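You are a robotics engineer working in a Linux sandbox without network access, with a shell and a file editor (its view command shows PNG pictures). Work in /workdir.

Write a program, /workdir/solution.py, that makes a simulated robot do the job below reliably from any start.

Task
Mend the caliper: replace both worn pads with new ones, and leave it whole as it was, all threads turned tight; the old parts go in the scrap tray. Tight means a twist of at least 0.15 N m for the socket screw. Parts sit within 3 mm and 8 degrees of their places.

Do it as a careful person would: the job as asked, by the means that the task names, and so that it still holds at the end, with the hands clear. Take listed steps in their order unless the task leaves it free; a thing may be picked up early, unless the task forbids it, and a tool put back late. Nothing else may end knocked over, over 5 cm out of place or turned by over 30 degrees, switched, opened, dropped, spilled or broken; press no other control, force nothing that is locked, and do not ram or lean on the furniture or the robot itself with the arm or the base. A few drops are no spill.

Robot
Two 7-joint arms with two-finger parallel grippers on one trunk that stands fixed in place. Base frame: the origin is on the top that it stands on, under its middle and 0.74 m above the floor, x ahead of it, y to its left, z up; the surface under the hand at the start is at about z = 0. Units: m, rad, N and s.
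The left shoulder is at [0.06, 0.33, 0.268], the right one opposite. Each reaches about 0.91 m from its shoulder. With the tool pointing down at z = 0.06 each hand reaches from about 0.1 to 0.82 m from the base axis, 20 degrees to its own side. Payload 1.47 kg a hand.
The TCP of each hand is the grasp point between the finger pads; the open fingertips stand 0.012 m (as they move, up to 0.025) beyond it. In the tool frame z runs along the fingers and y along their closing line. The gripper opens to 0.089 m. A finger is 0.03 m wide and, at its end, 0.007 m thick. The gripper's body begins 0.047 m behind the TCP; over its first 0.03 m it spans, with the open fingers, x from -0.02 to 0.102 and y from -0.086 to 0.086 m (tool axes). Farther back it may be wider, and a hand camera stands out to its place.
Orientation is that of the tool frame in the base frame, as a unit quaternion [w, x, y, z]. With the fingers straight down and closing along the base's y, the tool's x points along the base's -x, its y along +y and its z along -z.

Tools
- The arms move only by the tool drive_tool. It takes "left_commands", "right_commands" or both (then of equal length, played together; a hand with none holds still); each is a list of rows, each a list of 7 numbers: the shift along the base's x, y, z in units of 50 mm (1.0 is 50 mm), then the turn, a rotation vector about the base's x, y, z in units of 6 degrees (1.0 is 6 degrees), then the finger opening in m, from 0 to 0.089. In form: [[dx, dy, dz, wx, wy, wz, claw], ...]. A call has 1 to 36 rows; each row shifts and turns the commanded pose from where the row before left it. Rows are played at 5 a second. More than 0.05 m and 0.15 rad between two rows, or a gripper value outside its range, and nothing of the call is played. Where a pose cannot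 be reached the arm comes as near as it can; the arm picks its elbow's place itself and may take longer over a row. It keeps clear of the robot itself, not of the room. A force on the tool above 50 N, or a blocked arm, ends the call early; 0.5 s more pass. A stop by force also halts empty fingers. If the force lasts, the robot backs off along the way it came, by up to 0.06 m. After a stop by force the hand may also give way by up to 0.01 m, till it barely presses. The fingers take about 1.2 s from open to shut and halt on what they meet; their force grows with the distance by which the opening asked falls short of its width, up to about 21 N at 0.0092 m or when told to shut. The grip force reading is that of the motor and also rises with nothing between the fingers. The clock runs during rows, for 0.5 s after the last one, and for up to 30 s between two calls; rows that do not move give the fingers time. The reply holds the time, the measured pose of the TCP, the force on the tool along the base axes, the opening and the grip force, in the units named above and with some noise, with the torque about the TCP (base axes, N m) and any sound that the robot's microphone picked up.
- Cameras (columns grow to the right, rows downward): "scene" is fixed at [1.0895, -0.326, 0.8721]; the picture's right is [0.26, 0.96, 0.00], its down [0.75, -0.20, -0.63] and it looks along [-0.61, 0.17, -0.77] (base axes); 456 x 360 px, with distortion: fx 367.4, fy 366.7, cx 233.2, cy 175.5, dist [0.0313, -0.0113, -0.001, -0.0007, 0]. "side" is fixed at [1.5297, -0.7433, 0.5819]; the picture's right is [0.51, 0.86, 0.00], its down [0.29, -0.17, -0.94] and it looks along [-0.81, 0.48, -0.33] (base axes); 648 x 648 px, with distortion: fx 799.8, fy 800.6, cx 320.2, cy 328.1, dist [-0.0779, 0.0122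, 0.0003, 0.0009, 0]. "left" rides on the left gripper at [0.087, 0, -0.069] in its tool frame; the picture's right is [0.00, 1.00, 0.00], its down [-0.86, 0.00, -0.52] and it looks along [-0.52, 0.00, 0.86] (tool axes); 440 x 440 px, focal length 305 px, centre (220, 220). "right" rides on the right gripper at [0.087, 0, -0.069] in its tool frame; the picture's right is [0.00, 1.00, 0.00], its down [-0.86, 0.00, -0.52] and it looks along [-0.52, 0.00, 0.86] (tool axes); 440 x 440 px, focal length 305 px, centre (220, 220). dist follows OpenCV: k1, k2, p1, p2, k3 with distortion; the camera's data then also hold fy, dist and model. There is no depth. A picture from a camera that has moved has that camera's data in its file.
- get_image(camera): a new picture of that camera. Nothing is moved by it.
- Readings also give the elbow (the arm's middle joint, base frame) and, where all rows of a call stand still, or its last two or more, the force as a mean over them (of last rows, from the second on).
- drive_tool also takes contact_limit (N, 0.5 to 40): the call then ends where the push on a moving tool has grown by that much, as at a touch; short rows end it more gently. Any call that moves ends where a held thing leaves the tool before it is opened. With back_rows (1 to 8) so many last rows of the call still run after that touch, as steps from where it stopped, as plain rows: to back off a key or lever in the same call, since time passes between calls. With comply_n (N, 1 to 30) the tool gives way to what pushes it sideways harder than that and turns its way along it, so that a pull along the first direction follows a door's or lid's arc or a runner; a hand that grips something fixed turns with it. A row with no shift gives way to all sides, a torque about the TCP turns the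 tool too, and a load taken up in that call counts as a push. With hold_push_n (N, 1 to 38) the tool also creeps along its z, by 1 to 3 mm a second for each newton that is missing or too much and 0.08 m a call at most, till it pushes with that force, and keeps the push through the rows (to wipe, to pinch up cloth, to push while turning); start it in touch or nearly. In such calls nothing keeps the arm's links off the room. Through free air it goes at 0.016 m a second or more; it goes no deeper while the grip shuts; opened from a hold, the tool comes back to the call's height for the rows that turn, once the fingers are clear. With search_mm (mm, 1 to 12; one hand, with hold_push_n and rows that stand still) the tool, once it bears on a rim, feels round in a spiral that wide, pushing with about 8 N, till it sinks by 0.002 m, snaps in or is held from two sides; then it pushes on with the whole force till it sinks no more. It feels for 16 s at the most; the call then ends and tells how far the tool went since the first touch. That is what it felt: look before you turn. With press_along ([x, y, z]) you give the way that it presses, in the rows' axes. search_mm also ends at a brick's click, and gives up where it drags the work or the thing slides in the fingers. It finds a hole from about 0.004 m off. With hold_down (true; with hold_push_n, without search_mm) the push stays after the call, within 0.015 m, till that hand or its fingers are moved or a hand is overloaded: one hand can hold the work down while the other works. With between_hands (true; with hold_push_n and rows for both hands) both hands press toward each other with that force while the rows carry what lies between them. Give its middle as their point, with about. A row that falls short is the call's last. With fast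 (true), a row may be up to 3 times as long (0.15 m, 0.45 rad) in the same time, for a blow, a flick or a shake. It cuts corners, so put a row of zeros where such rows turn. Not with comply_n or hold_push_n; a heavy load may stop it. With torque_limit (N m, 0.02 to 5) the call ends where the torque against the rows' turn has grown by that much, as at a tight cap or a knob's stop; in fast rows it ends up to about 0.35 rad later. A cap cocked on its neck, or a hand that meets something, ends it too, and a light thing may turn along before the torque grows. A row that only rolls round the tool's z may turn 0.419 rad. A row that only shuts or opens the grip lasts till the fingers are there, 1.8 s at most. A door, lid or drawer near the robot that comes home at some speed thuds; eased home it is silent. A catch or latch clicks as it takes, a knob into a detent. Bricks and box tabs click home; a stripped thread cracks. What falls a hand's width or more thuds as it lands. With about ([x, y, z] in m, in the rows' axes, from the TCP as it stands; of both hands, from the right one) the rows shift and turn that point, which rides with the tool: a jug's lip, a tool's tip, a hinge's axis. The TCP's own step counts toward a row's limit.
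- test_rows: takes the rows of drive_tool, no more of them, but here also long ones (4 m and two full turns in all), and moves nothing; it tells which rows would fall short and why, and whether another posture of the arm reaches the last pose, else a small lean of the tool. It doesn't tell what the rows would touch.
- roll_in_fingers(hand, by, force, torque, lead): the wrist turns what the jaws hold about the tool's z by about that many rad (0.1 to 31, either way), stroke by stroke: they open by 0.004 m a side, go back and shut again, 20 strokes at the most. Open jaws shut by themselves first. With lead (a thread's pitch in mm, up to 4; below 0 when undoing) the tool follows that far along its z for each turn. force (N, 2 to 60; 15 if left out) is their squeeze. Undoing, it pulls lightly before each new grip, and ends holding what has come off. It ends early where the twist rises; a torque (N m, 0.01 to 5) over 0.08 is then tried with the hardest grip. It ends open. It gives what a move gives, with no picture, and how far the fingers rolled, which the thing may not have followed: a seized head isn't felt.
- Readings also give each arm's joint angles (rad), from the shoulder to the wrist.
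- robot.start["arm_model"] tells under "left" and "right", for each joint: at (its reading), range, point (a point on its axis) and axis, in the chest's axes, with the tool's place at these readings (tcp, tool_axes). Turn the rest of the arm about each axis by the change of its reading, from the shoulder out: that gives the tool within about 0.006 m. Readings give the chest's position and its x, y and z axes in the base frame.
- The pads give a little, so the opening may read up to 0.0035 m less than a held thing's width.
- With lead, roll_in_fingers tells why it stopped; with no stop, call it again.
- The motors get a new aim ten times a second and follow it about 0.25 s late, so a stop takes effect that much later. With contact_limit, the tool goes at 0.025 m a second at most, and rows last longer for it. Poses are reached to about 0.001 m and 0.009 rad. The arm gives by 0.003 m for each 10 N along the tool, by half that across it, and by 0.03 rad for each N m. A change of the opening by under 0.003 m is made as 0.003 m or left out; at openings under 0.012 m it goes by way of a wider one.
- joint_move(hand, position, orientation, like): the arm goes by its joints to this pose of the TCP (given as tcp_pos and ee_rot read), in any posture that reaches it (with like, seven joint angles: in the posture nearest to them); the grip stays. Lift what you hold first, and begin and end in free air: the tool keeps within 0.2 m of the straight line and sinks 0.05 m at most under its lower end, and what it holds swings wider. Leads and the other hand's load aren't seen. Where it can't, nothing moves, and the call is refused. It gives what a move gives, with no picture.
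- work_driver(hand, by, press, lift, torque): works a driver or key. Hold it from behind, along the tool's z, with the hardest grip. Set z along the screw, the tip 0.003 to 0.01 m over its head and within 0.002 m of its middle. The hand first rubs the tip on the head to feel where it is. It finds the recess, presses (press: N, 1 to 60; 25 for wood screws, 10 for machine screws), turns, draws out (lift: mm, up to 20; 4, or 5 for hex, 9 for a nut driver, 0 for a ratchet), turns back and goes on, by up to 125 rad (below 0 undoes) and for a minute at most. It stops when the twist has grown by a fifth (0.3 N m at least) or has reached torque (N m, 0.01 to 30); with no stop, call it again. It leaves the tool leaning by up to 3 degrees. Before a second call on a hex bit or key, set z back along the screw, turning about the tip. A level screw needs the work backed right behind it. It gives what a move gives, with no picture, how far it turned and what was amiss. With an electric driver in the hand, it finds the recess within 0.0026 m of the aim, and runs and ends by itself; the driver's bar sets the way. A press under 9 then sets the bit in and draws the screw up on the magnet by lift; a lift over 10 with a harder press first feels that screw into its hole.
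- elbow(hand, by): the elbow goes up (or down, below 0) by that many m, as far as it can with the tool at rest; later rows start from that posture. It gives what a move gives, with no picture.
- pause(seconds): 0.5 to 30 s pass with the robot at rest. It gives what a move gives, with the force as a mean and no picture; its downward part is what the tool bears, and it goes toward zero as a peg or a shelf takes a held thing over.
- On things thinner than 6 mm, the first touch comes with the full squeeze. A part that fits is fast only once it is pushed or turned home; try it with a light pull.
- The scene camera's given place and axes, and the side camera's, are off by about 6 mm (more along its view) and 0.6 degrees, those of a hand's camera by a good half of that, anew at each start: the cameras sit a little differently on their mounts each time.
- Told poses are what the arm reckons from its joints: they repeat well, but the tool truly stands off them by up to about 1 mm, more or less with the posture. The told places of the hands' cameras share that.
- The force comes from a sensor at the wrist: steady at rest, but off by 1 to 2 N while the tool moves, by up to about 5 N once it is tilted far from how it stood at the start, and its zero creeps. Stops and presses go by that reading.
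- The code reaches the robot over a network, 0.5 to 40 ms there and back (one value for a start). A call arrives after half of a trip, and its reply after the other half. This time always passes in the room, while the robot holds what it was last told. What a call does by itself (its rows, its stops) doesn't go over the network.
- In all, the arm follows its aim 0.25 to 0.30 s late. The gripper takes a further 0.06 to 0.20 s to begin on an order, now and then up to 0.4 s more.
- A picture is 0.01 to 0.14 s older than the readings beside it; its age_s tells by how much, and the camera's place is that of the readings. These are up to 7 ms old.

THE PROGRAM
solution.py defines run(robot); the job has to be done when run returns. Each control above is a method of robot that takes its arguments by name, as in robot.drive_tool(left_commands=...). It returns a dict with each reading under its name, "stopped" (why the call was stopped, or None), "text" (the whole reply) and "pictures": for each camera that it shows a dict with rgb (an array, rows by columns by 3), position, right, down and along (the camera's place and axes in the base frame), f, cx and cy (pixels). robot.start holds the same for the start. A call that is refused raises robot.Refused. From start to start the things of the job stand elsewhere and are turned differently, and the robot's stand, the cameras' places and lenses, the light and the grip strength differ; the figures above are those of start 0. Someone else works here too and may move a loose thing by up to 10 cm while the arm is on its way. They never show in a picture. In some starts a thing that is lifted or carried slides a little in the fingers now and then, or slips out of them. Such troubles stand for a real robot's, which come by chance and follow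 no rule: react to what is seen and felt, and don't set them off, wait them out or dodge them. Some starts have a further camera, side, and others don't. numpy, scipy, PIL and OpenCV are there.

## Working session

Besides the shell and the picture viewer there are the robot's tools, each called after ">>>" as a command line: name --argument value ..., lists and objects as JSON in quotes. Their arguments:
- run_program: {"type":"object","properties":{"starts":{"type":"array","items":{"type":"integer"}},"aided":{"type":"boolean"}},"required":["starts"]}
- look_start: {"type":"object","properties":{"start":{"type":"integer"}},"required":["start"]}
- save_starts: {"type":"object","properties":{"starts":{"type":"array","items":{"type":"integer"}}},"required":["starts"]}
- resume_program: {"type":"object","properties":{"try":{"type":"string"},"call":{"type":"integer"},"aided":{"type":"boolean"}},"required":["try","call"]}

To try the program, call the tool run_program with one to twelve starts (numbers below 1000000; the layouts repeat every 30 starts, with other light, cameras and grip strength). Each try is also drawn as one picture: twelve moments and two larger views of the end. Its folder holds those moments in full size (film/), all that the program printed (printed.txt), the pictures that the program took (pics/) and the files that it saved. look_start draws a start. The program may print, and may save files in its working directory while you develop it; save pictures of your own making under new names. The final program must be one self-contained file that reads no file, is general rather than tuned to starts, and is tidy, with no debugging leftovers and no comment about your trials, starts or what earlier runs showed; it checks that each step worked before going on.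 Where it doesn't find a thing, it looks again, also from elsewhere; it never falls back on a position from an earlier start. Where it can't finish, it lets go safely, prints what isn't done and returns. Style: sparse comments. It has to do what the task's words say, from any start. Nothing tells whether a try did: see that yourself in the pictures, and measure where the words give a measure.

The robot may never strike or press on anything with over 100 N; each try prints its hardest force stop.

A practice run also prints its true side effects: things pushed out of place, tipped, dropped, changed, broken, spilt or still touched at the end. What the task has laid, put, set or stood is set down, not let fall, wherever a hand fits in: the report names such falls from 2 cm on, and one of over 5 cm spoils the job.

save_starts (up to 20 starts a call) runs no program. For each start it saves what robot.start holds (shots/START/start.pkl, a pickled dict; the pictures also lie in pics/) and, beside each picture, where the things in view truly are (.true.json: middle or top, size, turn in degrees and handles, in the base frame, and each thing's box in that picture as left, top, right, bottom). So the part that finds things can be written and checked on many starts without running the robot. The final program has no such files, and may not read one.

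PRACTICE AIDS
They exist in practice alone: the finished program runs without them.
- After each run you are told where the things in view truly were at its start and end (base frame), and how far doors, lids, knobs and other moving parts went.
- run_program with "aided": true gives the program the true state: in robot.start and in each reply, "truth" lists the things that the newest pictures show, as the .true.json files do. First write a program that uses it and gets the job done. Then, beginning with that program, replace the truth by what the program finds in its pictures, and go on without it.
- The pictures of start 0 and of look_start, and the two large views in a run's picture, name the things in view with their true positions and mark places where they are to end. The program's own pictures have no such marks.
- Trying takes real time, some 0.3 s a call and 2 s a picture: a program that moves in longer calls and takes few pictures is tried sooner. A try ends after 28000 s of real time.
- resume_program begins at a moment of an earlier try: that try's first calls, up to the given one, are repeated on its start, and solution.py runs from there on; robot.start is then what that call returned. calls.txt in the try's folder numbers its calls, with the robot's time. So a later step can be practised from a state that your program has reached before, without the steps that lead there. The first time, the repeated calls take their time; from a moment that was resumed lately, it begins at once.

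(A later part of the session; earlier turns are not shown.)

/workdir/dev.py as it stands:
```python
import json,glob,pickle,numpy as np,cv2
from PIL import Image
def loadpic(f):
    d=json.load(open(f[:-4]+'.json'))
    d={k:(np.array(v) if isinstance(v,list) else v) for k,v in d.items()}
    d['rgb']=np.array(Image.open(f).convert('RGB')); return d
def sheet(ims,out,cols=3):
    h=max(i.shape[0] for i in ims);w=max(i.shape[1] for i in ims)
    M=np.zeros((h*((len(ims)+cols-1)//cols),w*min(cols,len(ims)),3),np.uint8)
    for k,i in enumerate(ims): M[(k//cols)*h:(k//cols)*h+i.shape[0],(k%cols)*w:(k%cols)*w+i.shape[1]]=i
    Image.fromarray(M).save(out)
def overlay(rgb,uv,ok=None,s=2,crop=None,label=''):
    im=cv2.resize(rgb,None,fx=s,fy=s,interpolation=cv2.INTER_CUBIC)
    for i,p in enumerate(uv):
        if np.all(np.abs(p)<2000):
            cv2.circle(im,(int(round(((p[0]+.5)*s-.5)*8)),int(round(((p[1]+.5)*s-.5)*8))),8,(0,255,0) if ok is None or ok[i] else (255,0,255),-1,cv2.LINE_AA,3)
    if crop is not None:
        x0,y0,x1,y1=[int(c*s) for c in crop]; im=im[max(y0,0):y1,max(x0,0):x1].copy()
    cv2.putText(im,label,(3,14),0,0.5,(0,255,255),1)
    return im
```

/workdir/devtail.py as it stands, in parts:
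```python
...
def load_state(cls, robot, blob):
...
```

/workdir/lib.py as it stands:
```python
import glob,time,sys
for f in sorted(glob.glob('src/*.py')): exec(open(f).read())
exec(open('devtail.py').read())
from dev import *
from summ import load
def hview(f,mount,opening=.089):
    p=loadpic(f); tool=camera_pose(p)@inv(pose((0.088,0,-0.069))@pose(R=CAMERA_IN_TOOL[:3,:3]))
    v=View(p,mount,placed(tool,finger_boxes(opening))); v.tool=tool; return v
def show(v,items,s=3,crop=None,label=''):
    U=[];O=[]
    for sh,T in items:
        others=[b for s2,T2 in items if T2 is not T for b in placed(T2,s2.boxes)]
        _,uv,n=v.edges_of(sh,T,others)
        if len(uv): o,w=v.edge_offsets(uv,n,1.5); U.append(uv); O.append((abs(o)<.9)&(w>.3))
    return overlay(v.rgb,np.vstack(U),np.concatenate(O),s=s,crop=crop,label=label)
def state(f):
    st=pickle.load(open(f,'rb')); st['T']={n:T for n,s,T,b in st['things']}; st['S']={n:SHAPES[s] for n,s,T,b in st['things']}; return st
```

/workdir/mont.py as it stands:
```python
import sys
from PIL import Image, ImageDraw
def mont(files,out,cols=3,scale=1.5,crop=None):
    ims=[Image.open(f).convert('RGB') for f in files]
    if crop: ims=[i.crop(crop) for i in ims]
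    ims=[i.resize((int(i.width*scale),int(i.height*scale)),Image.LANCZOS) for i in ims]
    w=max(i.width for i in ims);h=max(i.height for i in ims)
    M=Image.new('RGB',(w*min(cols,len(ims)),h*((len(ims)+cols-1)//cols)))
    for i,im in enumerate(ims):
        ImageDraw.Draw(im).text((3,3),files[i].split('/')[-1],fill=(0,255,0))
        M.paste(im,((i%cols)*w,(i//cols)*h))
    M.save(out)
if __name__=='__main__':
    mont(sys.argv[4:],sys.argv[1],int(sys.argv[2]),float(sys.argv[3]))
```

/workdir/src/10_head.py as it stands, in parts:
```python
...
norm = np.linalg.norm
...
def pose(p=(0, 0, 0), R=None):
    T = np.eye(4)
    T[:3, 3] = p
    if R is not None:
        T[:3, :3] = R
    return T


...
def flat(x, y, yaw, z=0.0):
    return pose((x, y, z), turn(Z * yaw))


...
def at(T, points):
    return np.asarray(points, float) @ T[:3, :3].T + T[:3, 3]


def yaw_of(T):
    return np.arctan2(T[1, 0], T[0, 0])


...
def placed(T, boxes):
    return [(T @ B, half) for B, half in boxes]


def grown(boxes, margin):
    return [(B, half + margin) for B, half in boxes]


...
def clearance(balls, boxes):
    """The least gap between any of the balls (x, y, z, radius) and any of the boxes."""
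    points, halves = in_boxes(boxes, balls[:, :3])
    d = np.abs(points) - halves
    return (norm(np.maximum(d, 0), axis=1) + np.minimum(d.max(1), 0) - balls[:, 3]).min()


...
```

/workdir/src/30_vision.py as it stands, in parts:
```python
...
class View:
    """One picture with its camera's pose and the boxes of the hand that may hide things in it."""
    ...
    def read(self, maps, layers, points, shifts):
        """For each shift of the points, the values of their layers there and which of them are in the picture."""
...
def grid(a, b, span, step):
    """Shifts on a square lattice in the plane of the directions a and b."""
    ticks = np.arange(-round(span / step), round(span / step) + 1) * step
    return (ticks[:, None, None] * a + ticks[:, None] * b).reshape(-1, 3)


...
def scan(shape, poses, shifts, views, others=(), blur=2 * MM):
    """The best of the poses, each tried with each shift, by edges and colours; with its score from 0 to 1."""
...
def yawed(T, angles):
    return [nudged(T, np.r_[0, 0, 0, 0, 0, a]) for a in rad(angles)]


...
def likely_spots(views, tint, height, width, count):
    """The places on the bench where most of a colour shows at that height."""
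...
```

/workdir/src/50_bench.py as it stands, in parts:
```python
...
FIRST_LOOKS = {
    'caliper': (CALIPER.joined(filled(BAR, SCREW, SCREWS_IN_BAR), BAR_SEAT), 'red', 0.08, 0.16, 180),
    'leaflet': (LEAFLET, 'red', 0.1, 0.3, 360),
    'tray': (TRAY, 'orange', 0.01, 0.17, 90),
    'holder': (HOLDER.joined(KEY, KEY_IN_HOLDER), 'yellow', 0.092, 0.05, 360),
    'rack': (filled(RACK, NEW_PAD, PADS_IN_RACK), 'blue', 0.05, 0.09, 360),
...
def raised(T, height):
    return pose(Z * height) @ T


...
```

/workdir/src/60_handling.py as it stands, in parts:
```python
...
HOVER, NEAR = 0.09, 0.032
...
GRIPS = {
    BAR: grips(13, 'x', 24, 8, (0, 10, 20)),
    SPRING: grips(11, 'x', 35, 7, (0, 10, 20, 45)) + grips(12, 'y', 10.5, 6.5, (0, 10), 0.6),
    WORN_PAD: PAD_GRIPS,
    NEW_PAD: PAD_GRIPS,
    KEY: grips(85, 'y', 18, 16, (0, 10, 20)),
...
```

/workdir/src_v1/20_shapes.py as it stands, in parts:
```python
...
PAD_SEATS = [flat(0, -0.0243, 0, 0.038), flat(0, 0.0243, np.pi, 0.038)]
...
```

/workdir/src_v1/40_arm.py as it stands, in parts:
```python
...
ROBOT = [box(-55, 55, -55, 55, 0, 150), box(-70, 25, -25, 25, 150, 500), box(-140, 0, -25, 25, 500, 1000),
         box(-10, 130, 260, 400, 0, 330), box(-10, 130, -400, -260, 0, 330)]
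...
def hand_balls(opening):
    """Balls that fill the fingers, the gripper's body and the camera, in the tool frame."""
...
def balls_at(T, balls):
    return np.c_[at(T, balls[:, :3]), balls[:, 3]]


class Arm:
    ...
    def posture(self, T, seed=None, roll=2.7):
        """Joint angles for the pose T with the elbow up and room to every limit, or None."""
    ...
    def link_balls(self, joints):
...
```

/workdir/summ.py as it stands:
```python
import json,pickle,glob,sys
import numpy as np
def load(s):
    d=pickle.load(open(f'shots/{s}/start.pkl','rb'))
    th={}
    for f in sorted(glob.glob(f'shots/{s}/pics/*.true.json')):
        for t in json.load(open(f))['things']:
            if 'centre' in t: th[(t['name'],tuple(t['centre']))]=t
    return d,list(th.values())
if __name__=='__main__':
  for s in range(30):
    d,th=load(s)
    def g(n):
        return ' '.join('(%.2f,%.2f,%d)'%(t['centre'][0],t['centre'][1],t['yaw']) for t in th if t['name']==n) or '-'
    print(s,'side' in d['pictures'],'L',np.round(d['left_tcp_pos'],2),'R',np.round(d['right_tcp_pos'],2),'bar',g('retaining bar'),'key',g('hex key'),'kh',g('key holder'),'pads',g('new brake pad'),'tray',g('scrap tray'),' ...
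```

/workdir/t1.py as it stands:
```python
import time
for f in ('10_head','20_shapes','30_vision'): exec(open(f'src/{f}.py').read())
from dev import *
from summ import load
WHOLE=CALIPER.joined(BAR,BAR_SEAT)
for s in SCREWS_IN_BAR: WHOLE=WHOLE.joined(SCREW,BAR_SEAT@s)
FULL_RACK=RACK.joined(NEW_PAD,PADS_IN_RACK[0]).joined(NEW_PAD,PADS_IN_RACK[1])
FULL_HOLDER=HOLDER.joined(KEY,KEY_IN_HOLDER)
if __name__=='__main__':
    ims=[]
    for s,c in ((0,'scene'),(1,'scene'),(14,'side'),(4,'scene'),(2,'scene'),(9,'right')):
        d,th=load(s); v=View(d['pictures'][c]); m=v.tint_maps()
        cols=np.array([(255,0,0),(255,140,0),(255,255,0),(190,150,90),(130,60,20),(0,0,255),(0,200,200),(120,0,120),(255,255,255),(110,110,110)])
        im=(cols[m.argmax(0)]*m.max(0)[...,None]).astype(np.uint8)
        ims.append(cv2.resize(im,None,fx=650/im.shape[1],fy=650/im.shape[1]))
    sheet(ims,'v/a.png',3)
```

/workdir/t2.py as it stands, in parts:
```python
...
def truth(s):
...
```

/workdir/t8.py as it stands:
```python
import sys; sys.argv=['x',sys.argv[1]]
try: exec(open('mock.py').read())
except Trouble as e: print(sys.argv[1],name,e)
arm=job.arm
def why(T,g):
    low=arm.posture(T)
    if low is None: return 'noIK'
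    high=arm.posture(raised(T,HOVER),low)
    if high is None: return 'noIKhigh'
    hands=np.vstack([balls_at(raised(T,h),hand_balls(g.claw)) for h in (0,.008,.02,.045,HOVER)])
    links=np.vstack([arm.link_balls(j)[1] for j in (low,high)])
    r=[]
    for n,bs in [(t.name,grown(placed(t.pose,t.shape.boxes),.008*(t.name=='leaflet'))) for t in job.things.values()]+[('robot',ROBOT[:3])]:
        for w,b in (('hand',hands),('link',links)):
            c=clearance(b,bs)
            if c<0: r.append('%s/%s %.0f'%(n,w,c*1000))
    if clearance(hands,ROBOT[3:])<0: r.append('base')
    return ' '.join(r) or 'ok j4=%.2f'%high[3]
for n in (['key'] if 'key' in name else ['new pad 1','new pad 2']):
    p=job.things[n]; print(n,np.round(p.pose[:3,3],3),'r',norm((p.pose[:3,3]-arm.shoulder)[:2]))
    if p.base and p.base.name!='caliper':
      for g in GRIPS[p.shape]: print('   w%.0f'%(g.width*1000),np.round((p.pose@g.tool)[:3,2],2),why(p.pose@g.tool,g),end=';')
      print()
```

View /workdir/v/a.png

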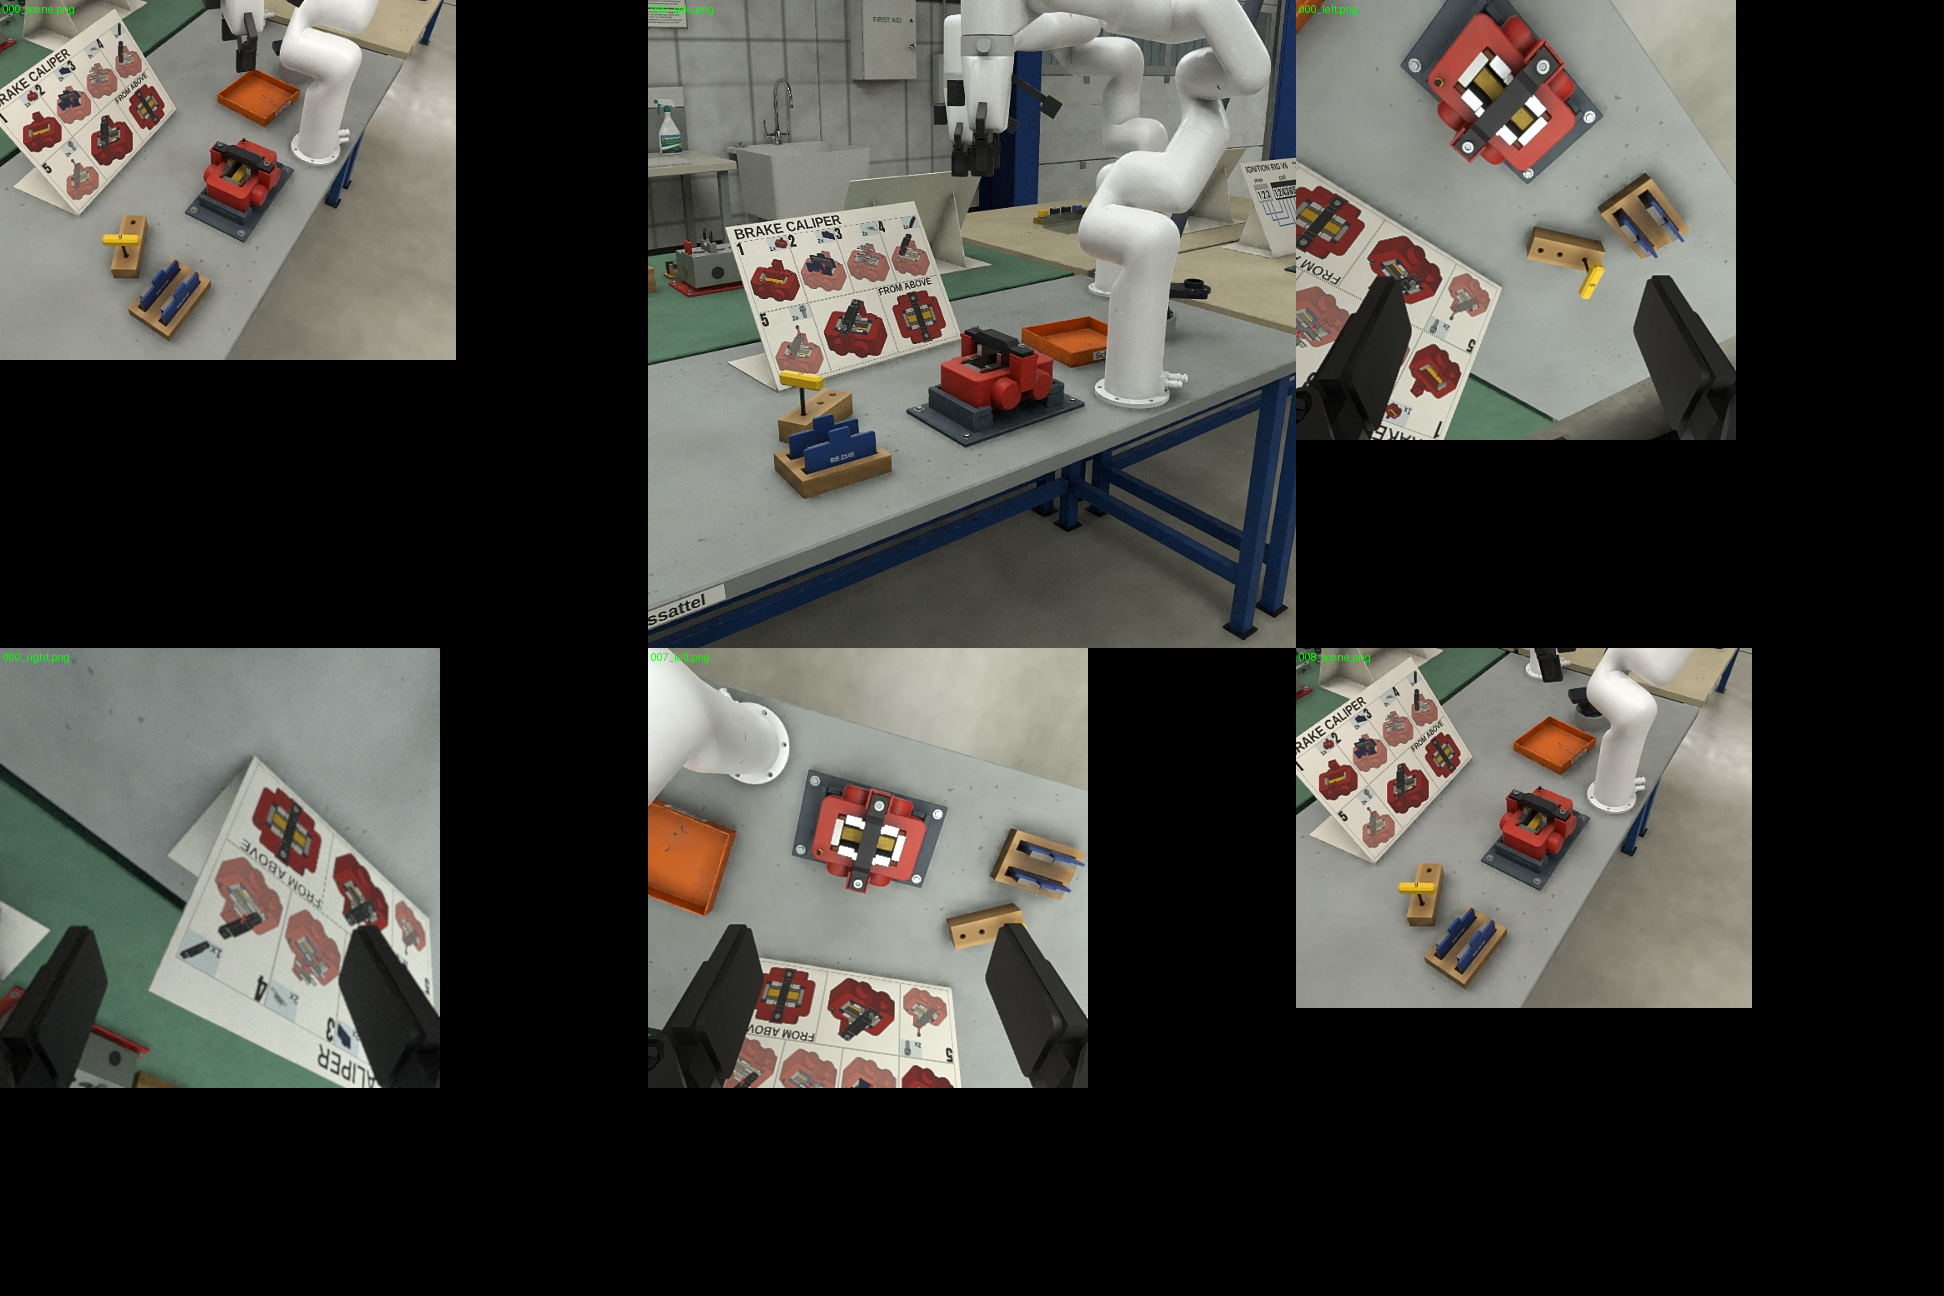

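```bash
cd /workdir && cat > t14.py <<'E'
from lib import *
class B(Bench):
    def __init__(s): s.things={}
R=sys.argv[1]; fs=sorted(glob.glob('runs/%s/pics/*.png'%R)); fs=[f for f in fs if int(f.split('/')[-1][:3])<=int(sys.argv[2])]; print([f.split('/')[-1] for f in fs])
views=[View(loadpic(f)) if 'scene' in f or 'side' in f or '000_' in f else hview(f,np.eye(4)) for f in fs]
close=[v for v,f in zip(views,fs) if not('scene' in f or 'side' in f or '000_' in f)]
for name in sys.argv[3:]:
  for tag,vs in (('close',close),('all',views)):
    shape, tint, height, width, period = FIRST_LOOKS[name]
    step = max(0.009, width / 18)
    for x, y in likely_spots(vs, tint, height, width, 5):
        _, T = scan(shape, yawed(flat(x, y, 0), np.arange(0, period, 12)),grid(X, Y, max(0.045, width * 0.45), step), vs, blur=step)
        sc,T=scan(shape, yawed(T, np.arange(-9, 10, 3)), grid(X, Y, 0.016, 0.004), vs, blur=0.006)
        print(name,tag,np.round((x,y),2),round(sc,2),T[:2,3],round(np.degrees(yaw_of(T))),[round(float(scan(shape,[T],grid(X,Y,.012,.004),[v],blur=.004)[0]),2) for v in vs])
E
python3 t14.py 020_start81 9 rack
```

```text
['000_left.png', '000_right.png', '000_scene.png', '000_side.png', '007_left.png', '008_scene.png', '009_side.png']
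rack close [0.49 0.65] 0.63 [0.486 0.664] 45 [0.56]
rack close [0.53 0.69] 0.6 [0.485 0.663] 45 [0.55]
rack close [0.45 0.61] 0.6 [0.494 0.663] -138 [0.52]
rack close [0.46 0.7 ] 0.61 [0.486 0.668] 45 [0.55]
rack close [0.53 0.61] 0.59 [0.489 0.659] -138 [0.52]
rack all [-0.1   0.76] 0.74 [-0.114  0.795] 69 [0.0, 0.0, 0.0, 0.61, 0.0, 0.0, 0.63]
rack all [-0.03  0.87] 0.79 [-0.079  0.885] -105 [0.0, 0.0, 0.0, 0.68, 0.0, 0.0, 0.69]
rack all [-0.02  0.93] 0.71 [-0.06   0.887] 72 [0.0, 0.0, 0.0, 0.63, 0.0, 0.0, 0.62]
rack all [-0.06  0.82] 0.79 [-0.092  0.872] 69 [0.0, 0.0, 0.0, 0.7, 0.0, 0.0, 0.69]
rack all [-0.1  0.7] 0.7 [-0.127  0.757] 78 [0.0, 0.0, 0.0, 0.61, 0.0, 0.0, 0.61]
```

```bash
cd /workdir && cat > t15.py <<'E'
from lib import *
import t2
for s in range(30):
    d,o=t2.truth(s)
    if 'caliper' not in o: continue
    c=o['caliper']; sh=np.array([0.06,np.sign(c[1,3])*0.33])
    print(s,np.round(c[:2,3],2),' '.join('%s d%.2f r%.2f'%(k[:4],norm((o[k]-c)[:2,3]),norm(o[k][:2,3]-sh)) for k in o if k!='caliper'), np.round(o['rack'][:2,3],3) if 'rack' in o else '', round(np.degrees(yaw_of(o['rack']))) if 'rack' in o else '')
E
python3 t15.py; python3 t8.py 8 | cut -c1-1500; P=runs/020_start68/pics; python3 mont.py v/a.png 3 1 $P/007_scene.png $P/006_right.png $P/021_right.png
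```

```text
0 [ 0.57 -0.14] tray d0.33 r0.41 leaf d0.38 r0.33 hold d0.29 r0.54 rack d0.24 r0.68 [ 0.742 -0.3  ] 118
1 [ 0.28 -0.42] leaf d0.23 r0.40 hold d0.35 r0.29 rack d0.24 r0.15 [ 0.157 -0.219] -45
2 [0.28 0.42] tray d0.38 r0.27 leaf d0.41 r0.52 rack d0.24 r0.46 [0.414 0.627] -164
3 [ 0.57 -0.14] tray d0.30 r0.35 leaf d0.40 r0.35 rack d0.27 r0.67 [ 0.734 -0.351] 145
4 [0.5  0.21] leaf d0.38 r0.32 hold d0.31 r0.19 rack d0.29 r0.43 [ 0.312 -0.014] 78
5 [ 0.57 -0.14] tray d0.39 r0.45 leaf d0.39 r0.36 hold d0.39 r0.69 rack d0.23 r0.65 [ 0.71  -0.323] 147
6 [ 0.57 -0.14] tray d0.35 r0.38 leaf d0.40 r0.33 hold d0.25 r0.54 rack d0.25 r0.71 [ 0.769 -0.279] 112
7 [0.5  0.21] tray d0.29 r0.58 leaf d0.40 r0.34 rack d0.28 r0.42 [ 0.321 -0.002] 66
8 [ 0.57 -0.14] tray d0.25 r0.41 leaf d0.36 r0.36 hold d0.28 r0.56 rack d0.32 r0.74 [ 0.801 -0.356] 167
9 [ 0.57 -0.14] tray d0.30 r0.46 leaf d0.36 r0.32 rack d0.22 r0.64 [ 0.701 -0.316] 144
10 [ 0.57 -0.14] tray d0.38 r0.43 leaf d0.39 r0.33 rack d0.29 r0.73 [ 0.792 -0.321] 147
11 [ 0.57 -0.14] tray d0.37 r0.42 leaf d0.38 r0.33 hold d0.28 r0.61 rack d0.24 r0.72 [ 0.775 -0.268] 135
12 [ 0.5  -0.21] tray d0.37 r0.30 leaf d0.32 r0.34 hold d0.30 r0.56 rack d0.33 r0.70 [ 0.752 -0.425] 118
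13 [0.28 0.42] tray d0.33 r0.23 leaf d0.38 r0.55 rack d0.25 r0.49 [0.484 0.573] -105
14 [ 0.7 -0.2] tray d0.27 r0.73 leaf d0.28 r0.38 hold d0.30 r0.53 rack d0.27 r0.68 [ 0.726 -0.468] 83
15 [0.57 0.14] tray d0.31 r0.72 leaf d0.33 r0.37 hold d0.30 r0.32 rack d0.23 r0.55 [ 0.452 -0.055] 39
16 [0.5  0.21] leaf d0.37 r0.32 hold d0.30 r0.18 rack d0.31 r0.38 [0.26  0.002] 42
17 [0.5  0.21] leaf d0.38 r0.33 hold d0.34 r0.24 rack d0.33 r0.38 [ 0.249 -0.001] 32
18 [ 0.5  -0.21] tray d0.31 r0.31 leaf d0.38 r0.32 hold d0.38 r0.66 rack d0.31 r0.70 [ 0.759 -0.38 ] 122
19 [ 0.57 -0.14] tray d0.31 r0.44 leaf d0.40 r0.32 hold d0.31 r0.52 rack d0.31 r0.70 [ 0.757 -0.385] 155
20 [0.57 0.14] leaf d0.40 r0.31 hold d0.27 r0.37 rack d0.25 r0.55 [ 0.439 -0.068] 47
21 [0.28 0.42] tray d0.35 r0.25 leaf d0.39 r0.55 rack d0.31 r0.54 [0.488 0.661] -137
22 [ 0.28 -0.42] leaf d0.40 r0.52 hold d0.39 r0.30 rack d0.33 r0.17 [ 0.077 -0.164] -38
23 [ 0.57 -0.14] tray d0.29 r0.38 leaf d0.36 r0.31 hold d0.29 r0.57 rack d0.26 r0.65 [ 0.712 -0.359] 121
24 [0.28 0.42] leaf d0.38 r0.50 rack d0.26 r0.48 [0.418 0.647] -105
25 [ 0.5  -0.14] tray d0.28 r0.41 leaf d0.34 r0.31 hold d0.35 r0.58 rack d0.33 r0.72 [ 0.778 -0.319] 112
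26 [0.28 0.42] tray d0.31 r0.25 leaf d0.37 r0.55 hold d0.38 r0.62 rack d0.31 r0.55 [0.517 0.63 ] -129
27 [ 0.5  -0.14] tray d0.30 r0.38 leaf d0.36 r0.30 hold d0.27 r0.52 rack d0.33 r0.70 [ 0.764 -0.329] 161
28 [0.28 0.42] leaf d0.38 r0.50 rack d0.24 r0.48 [0.452 0.598] -146
29 [ 0.7 -0.2] leaf d0.28 r0.39 hold d0.38 r0.45 rack d0.34 r0.66 [ 0.682 -0.535] 53
8 OK 7s cpu jointjump [-0.9  0.2  0.6 -0.1  0.4 -0.  -0.4]|key w18 lean0->0 tilt0|sweep 300|sweep 300|bar w24 lean0->0 tilt0|spring1 w35 lean0->0 tilt0|spring2 w35 lean0->0 tilt0|wornpad1 w30 lean20->48 tilt68|wornpad2 w30 lean30->38 tilt68|newpad1 w5 lean15->15 tilt0|newpad2 w5 lean15->15 tilt0|spring1 w35 lean0->0 tilt0|spring2 w35 lean0->0 tilt0|bar w24 lean0->0 tilt0|key w18 lean0->0 tilt0
key [ 0.637 -0.441  0.006] r 0.5874736017899017
   w18 [-0.19 -0.29 -0.94] ok j4=1.36;   w18 [-0.09 -0.15 -0.98] ok j4=1.48;   w18 [ 0.  0. -1.] ok j4=1.59;   w18 [ 0.09  0.15 -0.98] ok j4=1.67;   w18 [ 0.19  0.29 -0.94] ok j4=1.73;   w18 [ 0.19  0.29 -0.94] ok j4=1.74;   w18 [ 0.09  0.15 -0.98] ok j4=1.67;   w18 [ 0.  0. -1.] ok j4=1.59;   w18 [-0.09 -0.15 -0.98] ok j4=1.49;   w18 [-0.19 -0.29 -0.94] ok j4=1.37;
```

View /workdir/v/a.png

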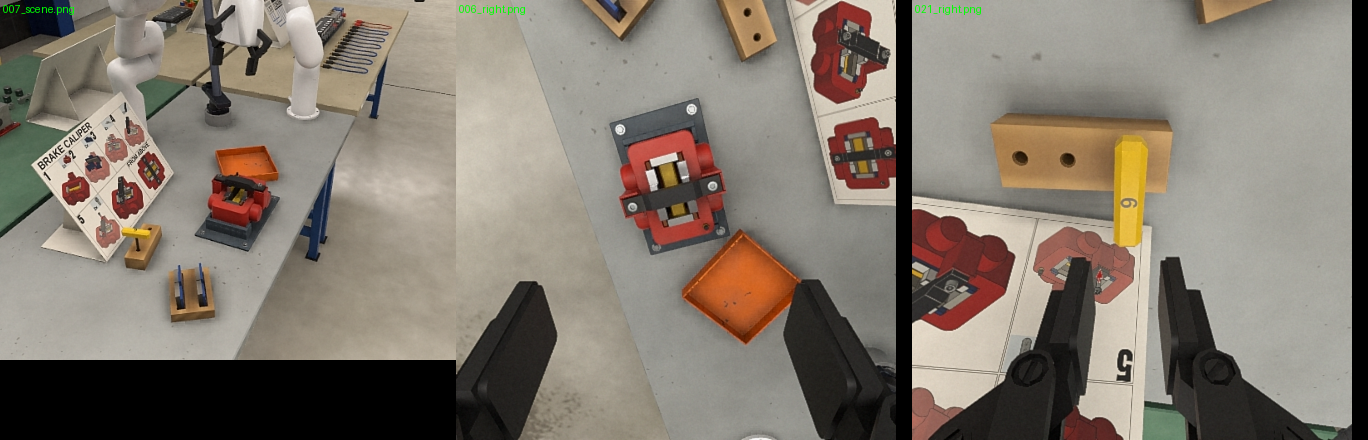

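```bash
cd /workdir && ls runs/020_start68; cat > t16.py <<'E'
from lib import *
import t2
def jobfrom(f,layout):
    d,_=t2.truth(layout)
    class R:
        start=d
        class Refused(Exception): pass
    job,tag=load_state(Job,R(),base64.b64encode(open(f,'rb').read()))
    return job
def why(job,T,g):
    arm=job.arm
    low=arm.posture(T)
    if low is None: return 'noIK %.3f'%norm(at(T,-0.247*Z)-arm.shoulder)
    high=arm.posture(raised(T,HOVER),low)
    if high is None: return 'noIKhigh %.3f'%norm(at(raised(T,HOVER),-0.247*Z)-arm.shoulder)
    hands=np.vstack([balls_at(raised(T,h),hand_balls(g.claw)) for h in (0,.008,.02,.045,HOVER)])
    links=np.vstack([arm.link_balls(j)[1] for j in (low,high)])
    r=[]
    for n,bs in [(t.name,grown(placed(t.pose,t.shape.boxes),.008*(t.name=='leaflet'))) for t in job.things.values()]+[('robot',ROBOT[:3])]:
        for w,b in (('hand',hands),('link',links)):
            c=clearance(b,bs)
            if c<0: r.append('%s/%s %.1f'%(n,w,c*1000))
    if clearance(hands,ROBOT[3:])<0: r.append('base')
    return ' '.join(r) or 'ok j4=%.2f'%high[3]
if __name__=='__main__':
    job=jobfrom(sys.argv[1],int(sys.argv[2]))
    p=job.things['new pad 1']; c=job.things['caliper']; start=p.pose
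    for g in GRIPS[p.shape]:
        p.pose=start; a=why(job,p.pose@g.tool,g); out=[]
        if a[:2]=='ok':
            for seat in PAD_SEATS: p.pose=c.pose@seat; out.append(why(job,p.pose@g.tool,g))
        print('w%.0f'%(g.width*1000),np.round((start@g.tool)[:3,2],2),a,out)
E
python3 t16.py runs/020_start68/state_015.pkl 8
```

```text
calls.txt
film
film.png
pics
printed.txt
solution.py
state_015.pkl
w30 [-0.17 -0.63 -0.76] noIK 0.807 []
w30 [-0.11 -0.42 -0.9 ] noIK 0.784 []
w30 [-0.07 -0.26 -0.96] noIK 0.770 []
w30 [-0.03 -0.1  -1.  ] noIK 0.757 []
w30 [ 0.02  0.07 -1.  ] noIK 0.746 []
w30 [ 0.06  0.24 -0.97] noIK 0.736 []
w30 [ 0.11  0.4  -0.91] noIK 0.730 []
w30 [ 0.15  0.54 -0.83] noIK 0.725 []
w30 [ 0.2   0.73 -0.65] noIK 0.724 []
w30 [ 0.2   0.73 -0.65] ok j4=1.59 ['caliper/hand -3.6', 'noIK 0.689']
w30 [ 0.15  0.54 -0.83] noIKhigh 0.734 []
w30 [ 0.11  0.4  -0.91] noIKhigh 0.740 []
w30 [ 0.06  0.24 -0.97] noIK 0.736 []
w30 [ 0.02  0.07 -1.  ] noIK 0.746 []
w30 [-0.03 -0.1  -1.  ] noIK 0.757 []
w30 [-0.07 -0.26 -0.96] noIK 0.770 []
w30 [-0.11 -0.42 -0.9 ] noIK 0.784 []
w30 [-0.17 -0.63 -0.76] noIK 0.807 []
w5 [-0.5   0.2  -0.85] noIK 0.878 []
w5 [-0.36  0.17 -0.92] noIK 0.843 []
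w5 [-0.23  0.14 -0.96] noIK 0.810 []
w5 [-0.12  0.11 -0.99] noIK 0.780 []
w5 [ 0.02  0.07 -1.  ] noIK 0.746 []
w5 [ 0.15  0.04 -0.99] noIK 0.711 []
w5 [ 0.27  0.   -0.96] noIK 0.681 []
w5 [ 0.4  -0.03 -0.92] noIKhigh 0.660 []
w5 [ 0.53 -0.08 -0.85] ok j4=1.09 ['bar/hand -9.6', 'bar/hand -9.6']
w5 [ 0.53 -0.08 -0.85] ok j4=1.71 ['bar/hand -9.6', 'bar/hand -9.6']
w5 [ 0.4  -0.03 -0.92] ok j4=1.57 ['bar/hand -10.1', 'bar/hand -10.1']
w5 [ 0.27  0.   -0.96] ok j4=1.38 ['bar/hand -10.6', 'bar/hand -10.6']
w5 [ 0.15  0.04 -0.99] ok j4=1.15 ['bar/hand -11.2', 'bar/hand -11.2']
w5 [ 0.02  0.07 -1.  ] noIK 0.746 []
w5 [-0.12  0.11 -0.99] noIK 0.780 []
w5 [-0.23  0.14 -0.96] noIK 0.810 []
w5 [-0.36  0.17 -0.92] noIK 0.843 []
w5 [-0.5   0.2  -0.85] noIK 0.878 []
```

```bash
cd /workdir && for d in runs/01[6-9]* runs/02*; do echo $d picks $(grep -c gripped $d/printed.txt) slid $(grep -c SLID $d/printed.txt) left $(grep -c "left the tool" $d/printed.txt); done; grep -B2 SLID runs/01[6-9]*/printed.txt runs/02*/printed.txt | grep "gauge [a-z]" | grep -v wide | cut -c1-170; cut -c1-200 runs/019_start82/printed.txt | tail -22; tail -12 runs/019_start82/calls.txt | cut -c1-200
```

```text
runs/016_start0 picks 0 slid 0 left 0
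runs/017_start0 picks 11 slid 7 left 0
runs/018_start31 picks 0 slid 0 left 0
runs/018_start32 picks 0 slid 0 left 0
runs/018_start34 picks 12 slid 8 left 0
runs/018_start55 picks 12 slid 7 left 0
runs/019_start61 picks 2 slid 1 left 0
runs/019_start62 picks 0 slid 0 left 0
runs/019_start65 picks 2 slid 0 left 0
runs/019_start68 picks 1 slid 0 left 0
runs/019_start73 picks 0 slid 0 left 0
runs/019_start76 picks 0 slid 0 left 0
runs/019_start80 picks 0 slid 0 left 0
runs/019_start81 picks 0 slid 0 left 0
runs/019_start82 picks 2 slid 0 left 1
runs/019_start88 picks 0 slid 0 left 0
runs/019_start89 picks 0 slid 0 left 0
runs/020_start104 picks 2 slid 0 left 0
runs/020_start62 picks 2 slid 1 left 0
runs/020_start67 picks 2 slid 1 left 0
runs/020_start68 picks 1 slid 0 left 0
runs/020_start73 picks 2 slid 0 left 0
runs/020_start76 picks 2 slid 0 left 0
runs/020_start80 picks 2 slid 0 left 0
runs/020_start81 picks 1 slid 0 left 0
runs/020_start88 picks 2 slid 0 left 0
runs/020_start89 picks 2 slid 0 left 0
runs/017_start0/printed.txt-[26 62s] gauge key 0.7534 [  0.7  -0.4  -2.   -3.2 -11.1   0.5] 0.018
runs/017_start0/printed.txt-[143 315s] gauge spring 1 0.8049 [ 0.9 -0.  -4.5 -0.6 42.3  1.2] 0.0355
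runs/017_start0/printed.txt-[158 337s] gauge spring 2 0.7692 [ 0.2 -0.1 -0.4  0.2 22.5 -3. ] 0.0355
runs/017_start0/printed.txt-[190 389s] gauge worn pad 2 0.8462 [ -6.1  -0.1 -12.6  -2.9 240.9   2.8] 0.0299
runs/017_start0/printed.txt-[309 559s] gauge key 0.7733 [ 1.1 -0.1 -6.9  0.3  1.  -0.4] 0.018
runs/017_start0/printed.txt-[377 728s] gauge key 0.7927 [  0.1  -0.1  -2.5  -3.5 -23.4   3.3] 0.018
runs/017_start0/printed.txt-[408 793s] gauge key 0.8354 [-1.6  0.6  0.3  7.4 18.6 -1. ] 0.018
runs/018_start34/printed.txt-[104 255s] gauge key 0.8333 [ -1.   -0.2   2.4   1.5 -31.6  -1. ] 0.018
runs/018_start34/printed.txt-[169 348s] gauge spring 2 0.878 [  0.2  -0.5  -0.4  -6.4 -23.8   0.3] 0.0356
runs/018_start34/printed.txt-[186 376s] gauge worn pad 1 0.7083 [ 0.1 -0.3 -1.9 -9.4 -9.7 -1.5] 0.03
runs/018_start34/printed.txt-[201 401s] gauge worn pad 2 0.7273 [-0.8 -0.3 -2.2  2.1 32.8 -2.5] 0.03
runs/018_start34/printed.txt-[229 449s] gauge new pad 1 0.8065 [  1.2  -0.5   0.8  -4.7 -23.4   0.7] 0.03
runs/018_start34/printed.txt-[270 508s] gauge spring 1 0.8 [  0.3  -0.6   0.3  -5.1 -30.5  -2.7] 0.0356
runs/018_start34/printed.txt-[289 535s] gauge spring 2 0.878 [  0.4  -0.4   0.7  -4.2 -23.6   0.4] 0.0356
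runs/018_start34/printed.txt-[412 801s] gauge key 0.7143 [ -0.1  -0.1  -0.5   1.7 -24.5   0.6] 0.018
runs/018_start55/printed.txt-[169 356s] gauge spring 2 0.75 [  1.7  -0.   -0.9  -4.9 -69.5   6. ] 0.0356
runs/018_start55/printed.txt-[189 386s] gauge worn pad 1 0.7889 [-1.2 -0.2 -3.9  4.3 64.4 -2.9] 0.0299
runs/018_start55/printed.txt-[209 417s] gauge worn pad 2 0.8652 [-0.2 -0.3 -2.3 -1.4 34.5 -3.1] 0.0299
runs/018_start55/printed.txt-[221 436s] gauge worn pad 2 0.8068 [  1.    0.4   3.3  -3.2 -59.1   4.7] 0.0299
runs/018_start55/printed.txt-[230 452s] gauge worn pad 2 0.8372 [  0.7  -0.5   2.7  -0.4 -42.   -5.5] 0.0299
runs/018_start55/printed.txt-[364 644s] gauge key 0.875 [  2.1   0.6   0.8  -0.5 -21.9   3.9] 0.018
runs/018_start55/printed.txt-[400 737s] gauge key 0.8182 [-2.1  0.5  0.7 13.9 22.3  0.6] 0.018
runs/019_start61/printed.txt-[31 85s] gauge key 0.7294 [-0.4  0.2 -6.8  2.4  5.3 -2.4] 0.0181
runs/020_start62/printed.txt-[48 67s] gauge new pad 1 0.7453 [  0.9   0.3  -0.1   2.5 -15.1  -0.4] 0.0299
runs/020_start62/printed.txt-[52 72s] gauge new pad 1 0.783 [  0.8  -0.    0.1  -0.9 -21.4  -2.7] 0.0299
runs/020_start67/printed.txt-[29 40s] gauge key 0.8 [ -0.1  -0.3   3.   -5.  -23.2   2.2] 0.0179
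[39 88s] take new pad 1 0.03 [-0.   -0.34 -0.94] [ 0.2656 -0.442   0.0378]
[41 90s] locate rack 0.9211 [-0.1  0.5  0.2  2.7 -2.6  0.9]
[41 90s] inspect new pad 1 0.938 [ 0.2  0.2  0.2 -0.3 -0.2  0.1]
[43 92s] locate rack 0.8045 [-0.1  0.2  0.1  0.5 -0.5  0.4]
[43 92s] inspect new pad 1 0.8333 [ 0.1  0.1  0.  -0.7 -0.2 -0.8]
[45 97s] gripped 0.03 [ 0.4 -0.3 -0.7  0.8  0.3  2.5]
[48 102s]   <joint_move> heard: thud | stopped (right hand): the held thing left the tool; the commanded pose is now the measured one
Traceback (most recent call last):
  File "solution.py", line 1481, in run
    job.travel(raised(place @ inv(job.hold), 0.1)); job.gauge(arm.view())
    ~~~~~~~~~~^^^^^^^^^^^^^^^^^^^^^^^^^^^^^^^^^^^^
  File "solution.py", line 765, in travel
    self.check_move()
    ~~~~~~~~~~~~~~~^^
  File "solution.py", line 777, in check_move
    self.check_hold()
    ~~~~~~~~~~~~~~~^^
  File "solution.py", line 774, in check_hold
    raise Trouble(f'the {self.held.name} has slipped out of the fingers')
<run_path>.Trouble: the new pad 1 has slipped out of the fingers

[50 103s]      TRUE new brake pad [0.217, -0.267, 0.008] -143.0 [0.104, 0.016, 0.068]
41 90.5 s get_image
42 92.1 s drive_tool
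43 92.2 s get_image
44 95.0 s drive_tool
45 96.6 s drive_tool
46 98.1 s drive_tool
47 99.6 s drive_tool
48 101.8 s joint_move
49 103.2 s drive_tool
50 103.3 s get_image
51 103.6 s get_image
52 103.8 s get_image
```

```bash
cd /workdir && cp -r src src_v2 && grep -h "inspect " runs/01[7-9]*/printed.txt runs/02*/printed.txt | sed 's/.*inspect //' | awk '{n=$1; if($1=="new"||$1=="worn") {s=$4} else if ($1=="spring") {s=$3} else {s=$2}; a[n]=a[n]" "sprintf("%.2f",s)} END{for(k in a) print k, a[k]}' | cut -c1-700; grep -h "locate " runs/01[7-9]*/printed.txt runs/02*/printed.txt | sed 's/.*locate //' | awk '{n=$1; if($1=="spring") {s=$3} else {s=$2}; if (s<0.7) a[n]=a[n]" "sprintf("%.2f",s)} END{for(k in a) print k, a[k]}' | cut -c1-400; grep -h "gauge [a-v]\|gauge wo" runs/01[7-9]*/printed.txt runs/02*/printed.txt | sed 's/.*gauge //' | awk '{n=$1; if($1=="new"||$1=="worn") {s=$4} else if ($1=="spring") {s=$3} else {s=$2}; if (s<0.7) a[n]=a[n]" "sprintf("%.2f",s)} END{for(k in a) print k, a[k]}' | cut -c1-400
```

```text
key  0.81 0.80 0.71 0.82 0.80 0.90 0.88 0.80 0.86 0.95 0.77 0.84 0.89 0.85 0.82 0.93 0.80 0.85 0.74 0.84 0.89 0.90 0.77 0.85 0.85 0.89 0.77 0.86 0.85 0.80 0.86 0.89 0.85 0.82 0.85 0.89 0.81
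new  0.81 0.91 0.91 0.92 0.90 0.83 0.86 0.91 0.81 0.88 0.84 0.78 0.91 0.92 0.88 0.91 0.88 0.69 0.89 0.87 0.94 0.83 0.85 0.85 0.92 0.89 0.90 0.74 0.88 0.82 0.91 0.85 0.91 0.86 0.81 0.86 0.83 0.80
worn  0.77 0.87 0.54 0.80 0.80 0.85
spring  0.91 0.85 0.91 0.77 0.92 0.83 0.91 0.86 0.91 0.87 0.89 0.85
bar  0.94 0.95 0.86 0.88 0.91 0.90
holder  0.28
spring  0.01 0.66
rack  0.46 0.70 0.02
tray  0.63 0.00 0.50 0.53
key  0.54 0.48 0.67 0.66 0.57 0.69
new  0.69 0.67 0.67 0.62
worn  0.33
bar  0.69
```

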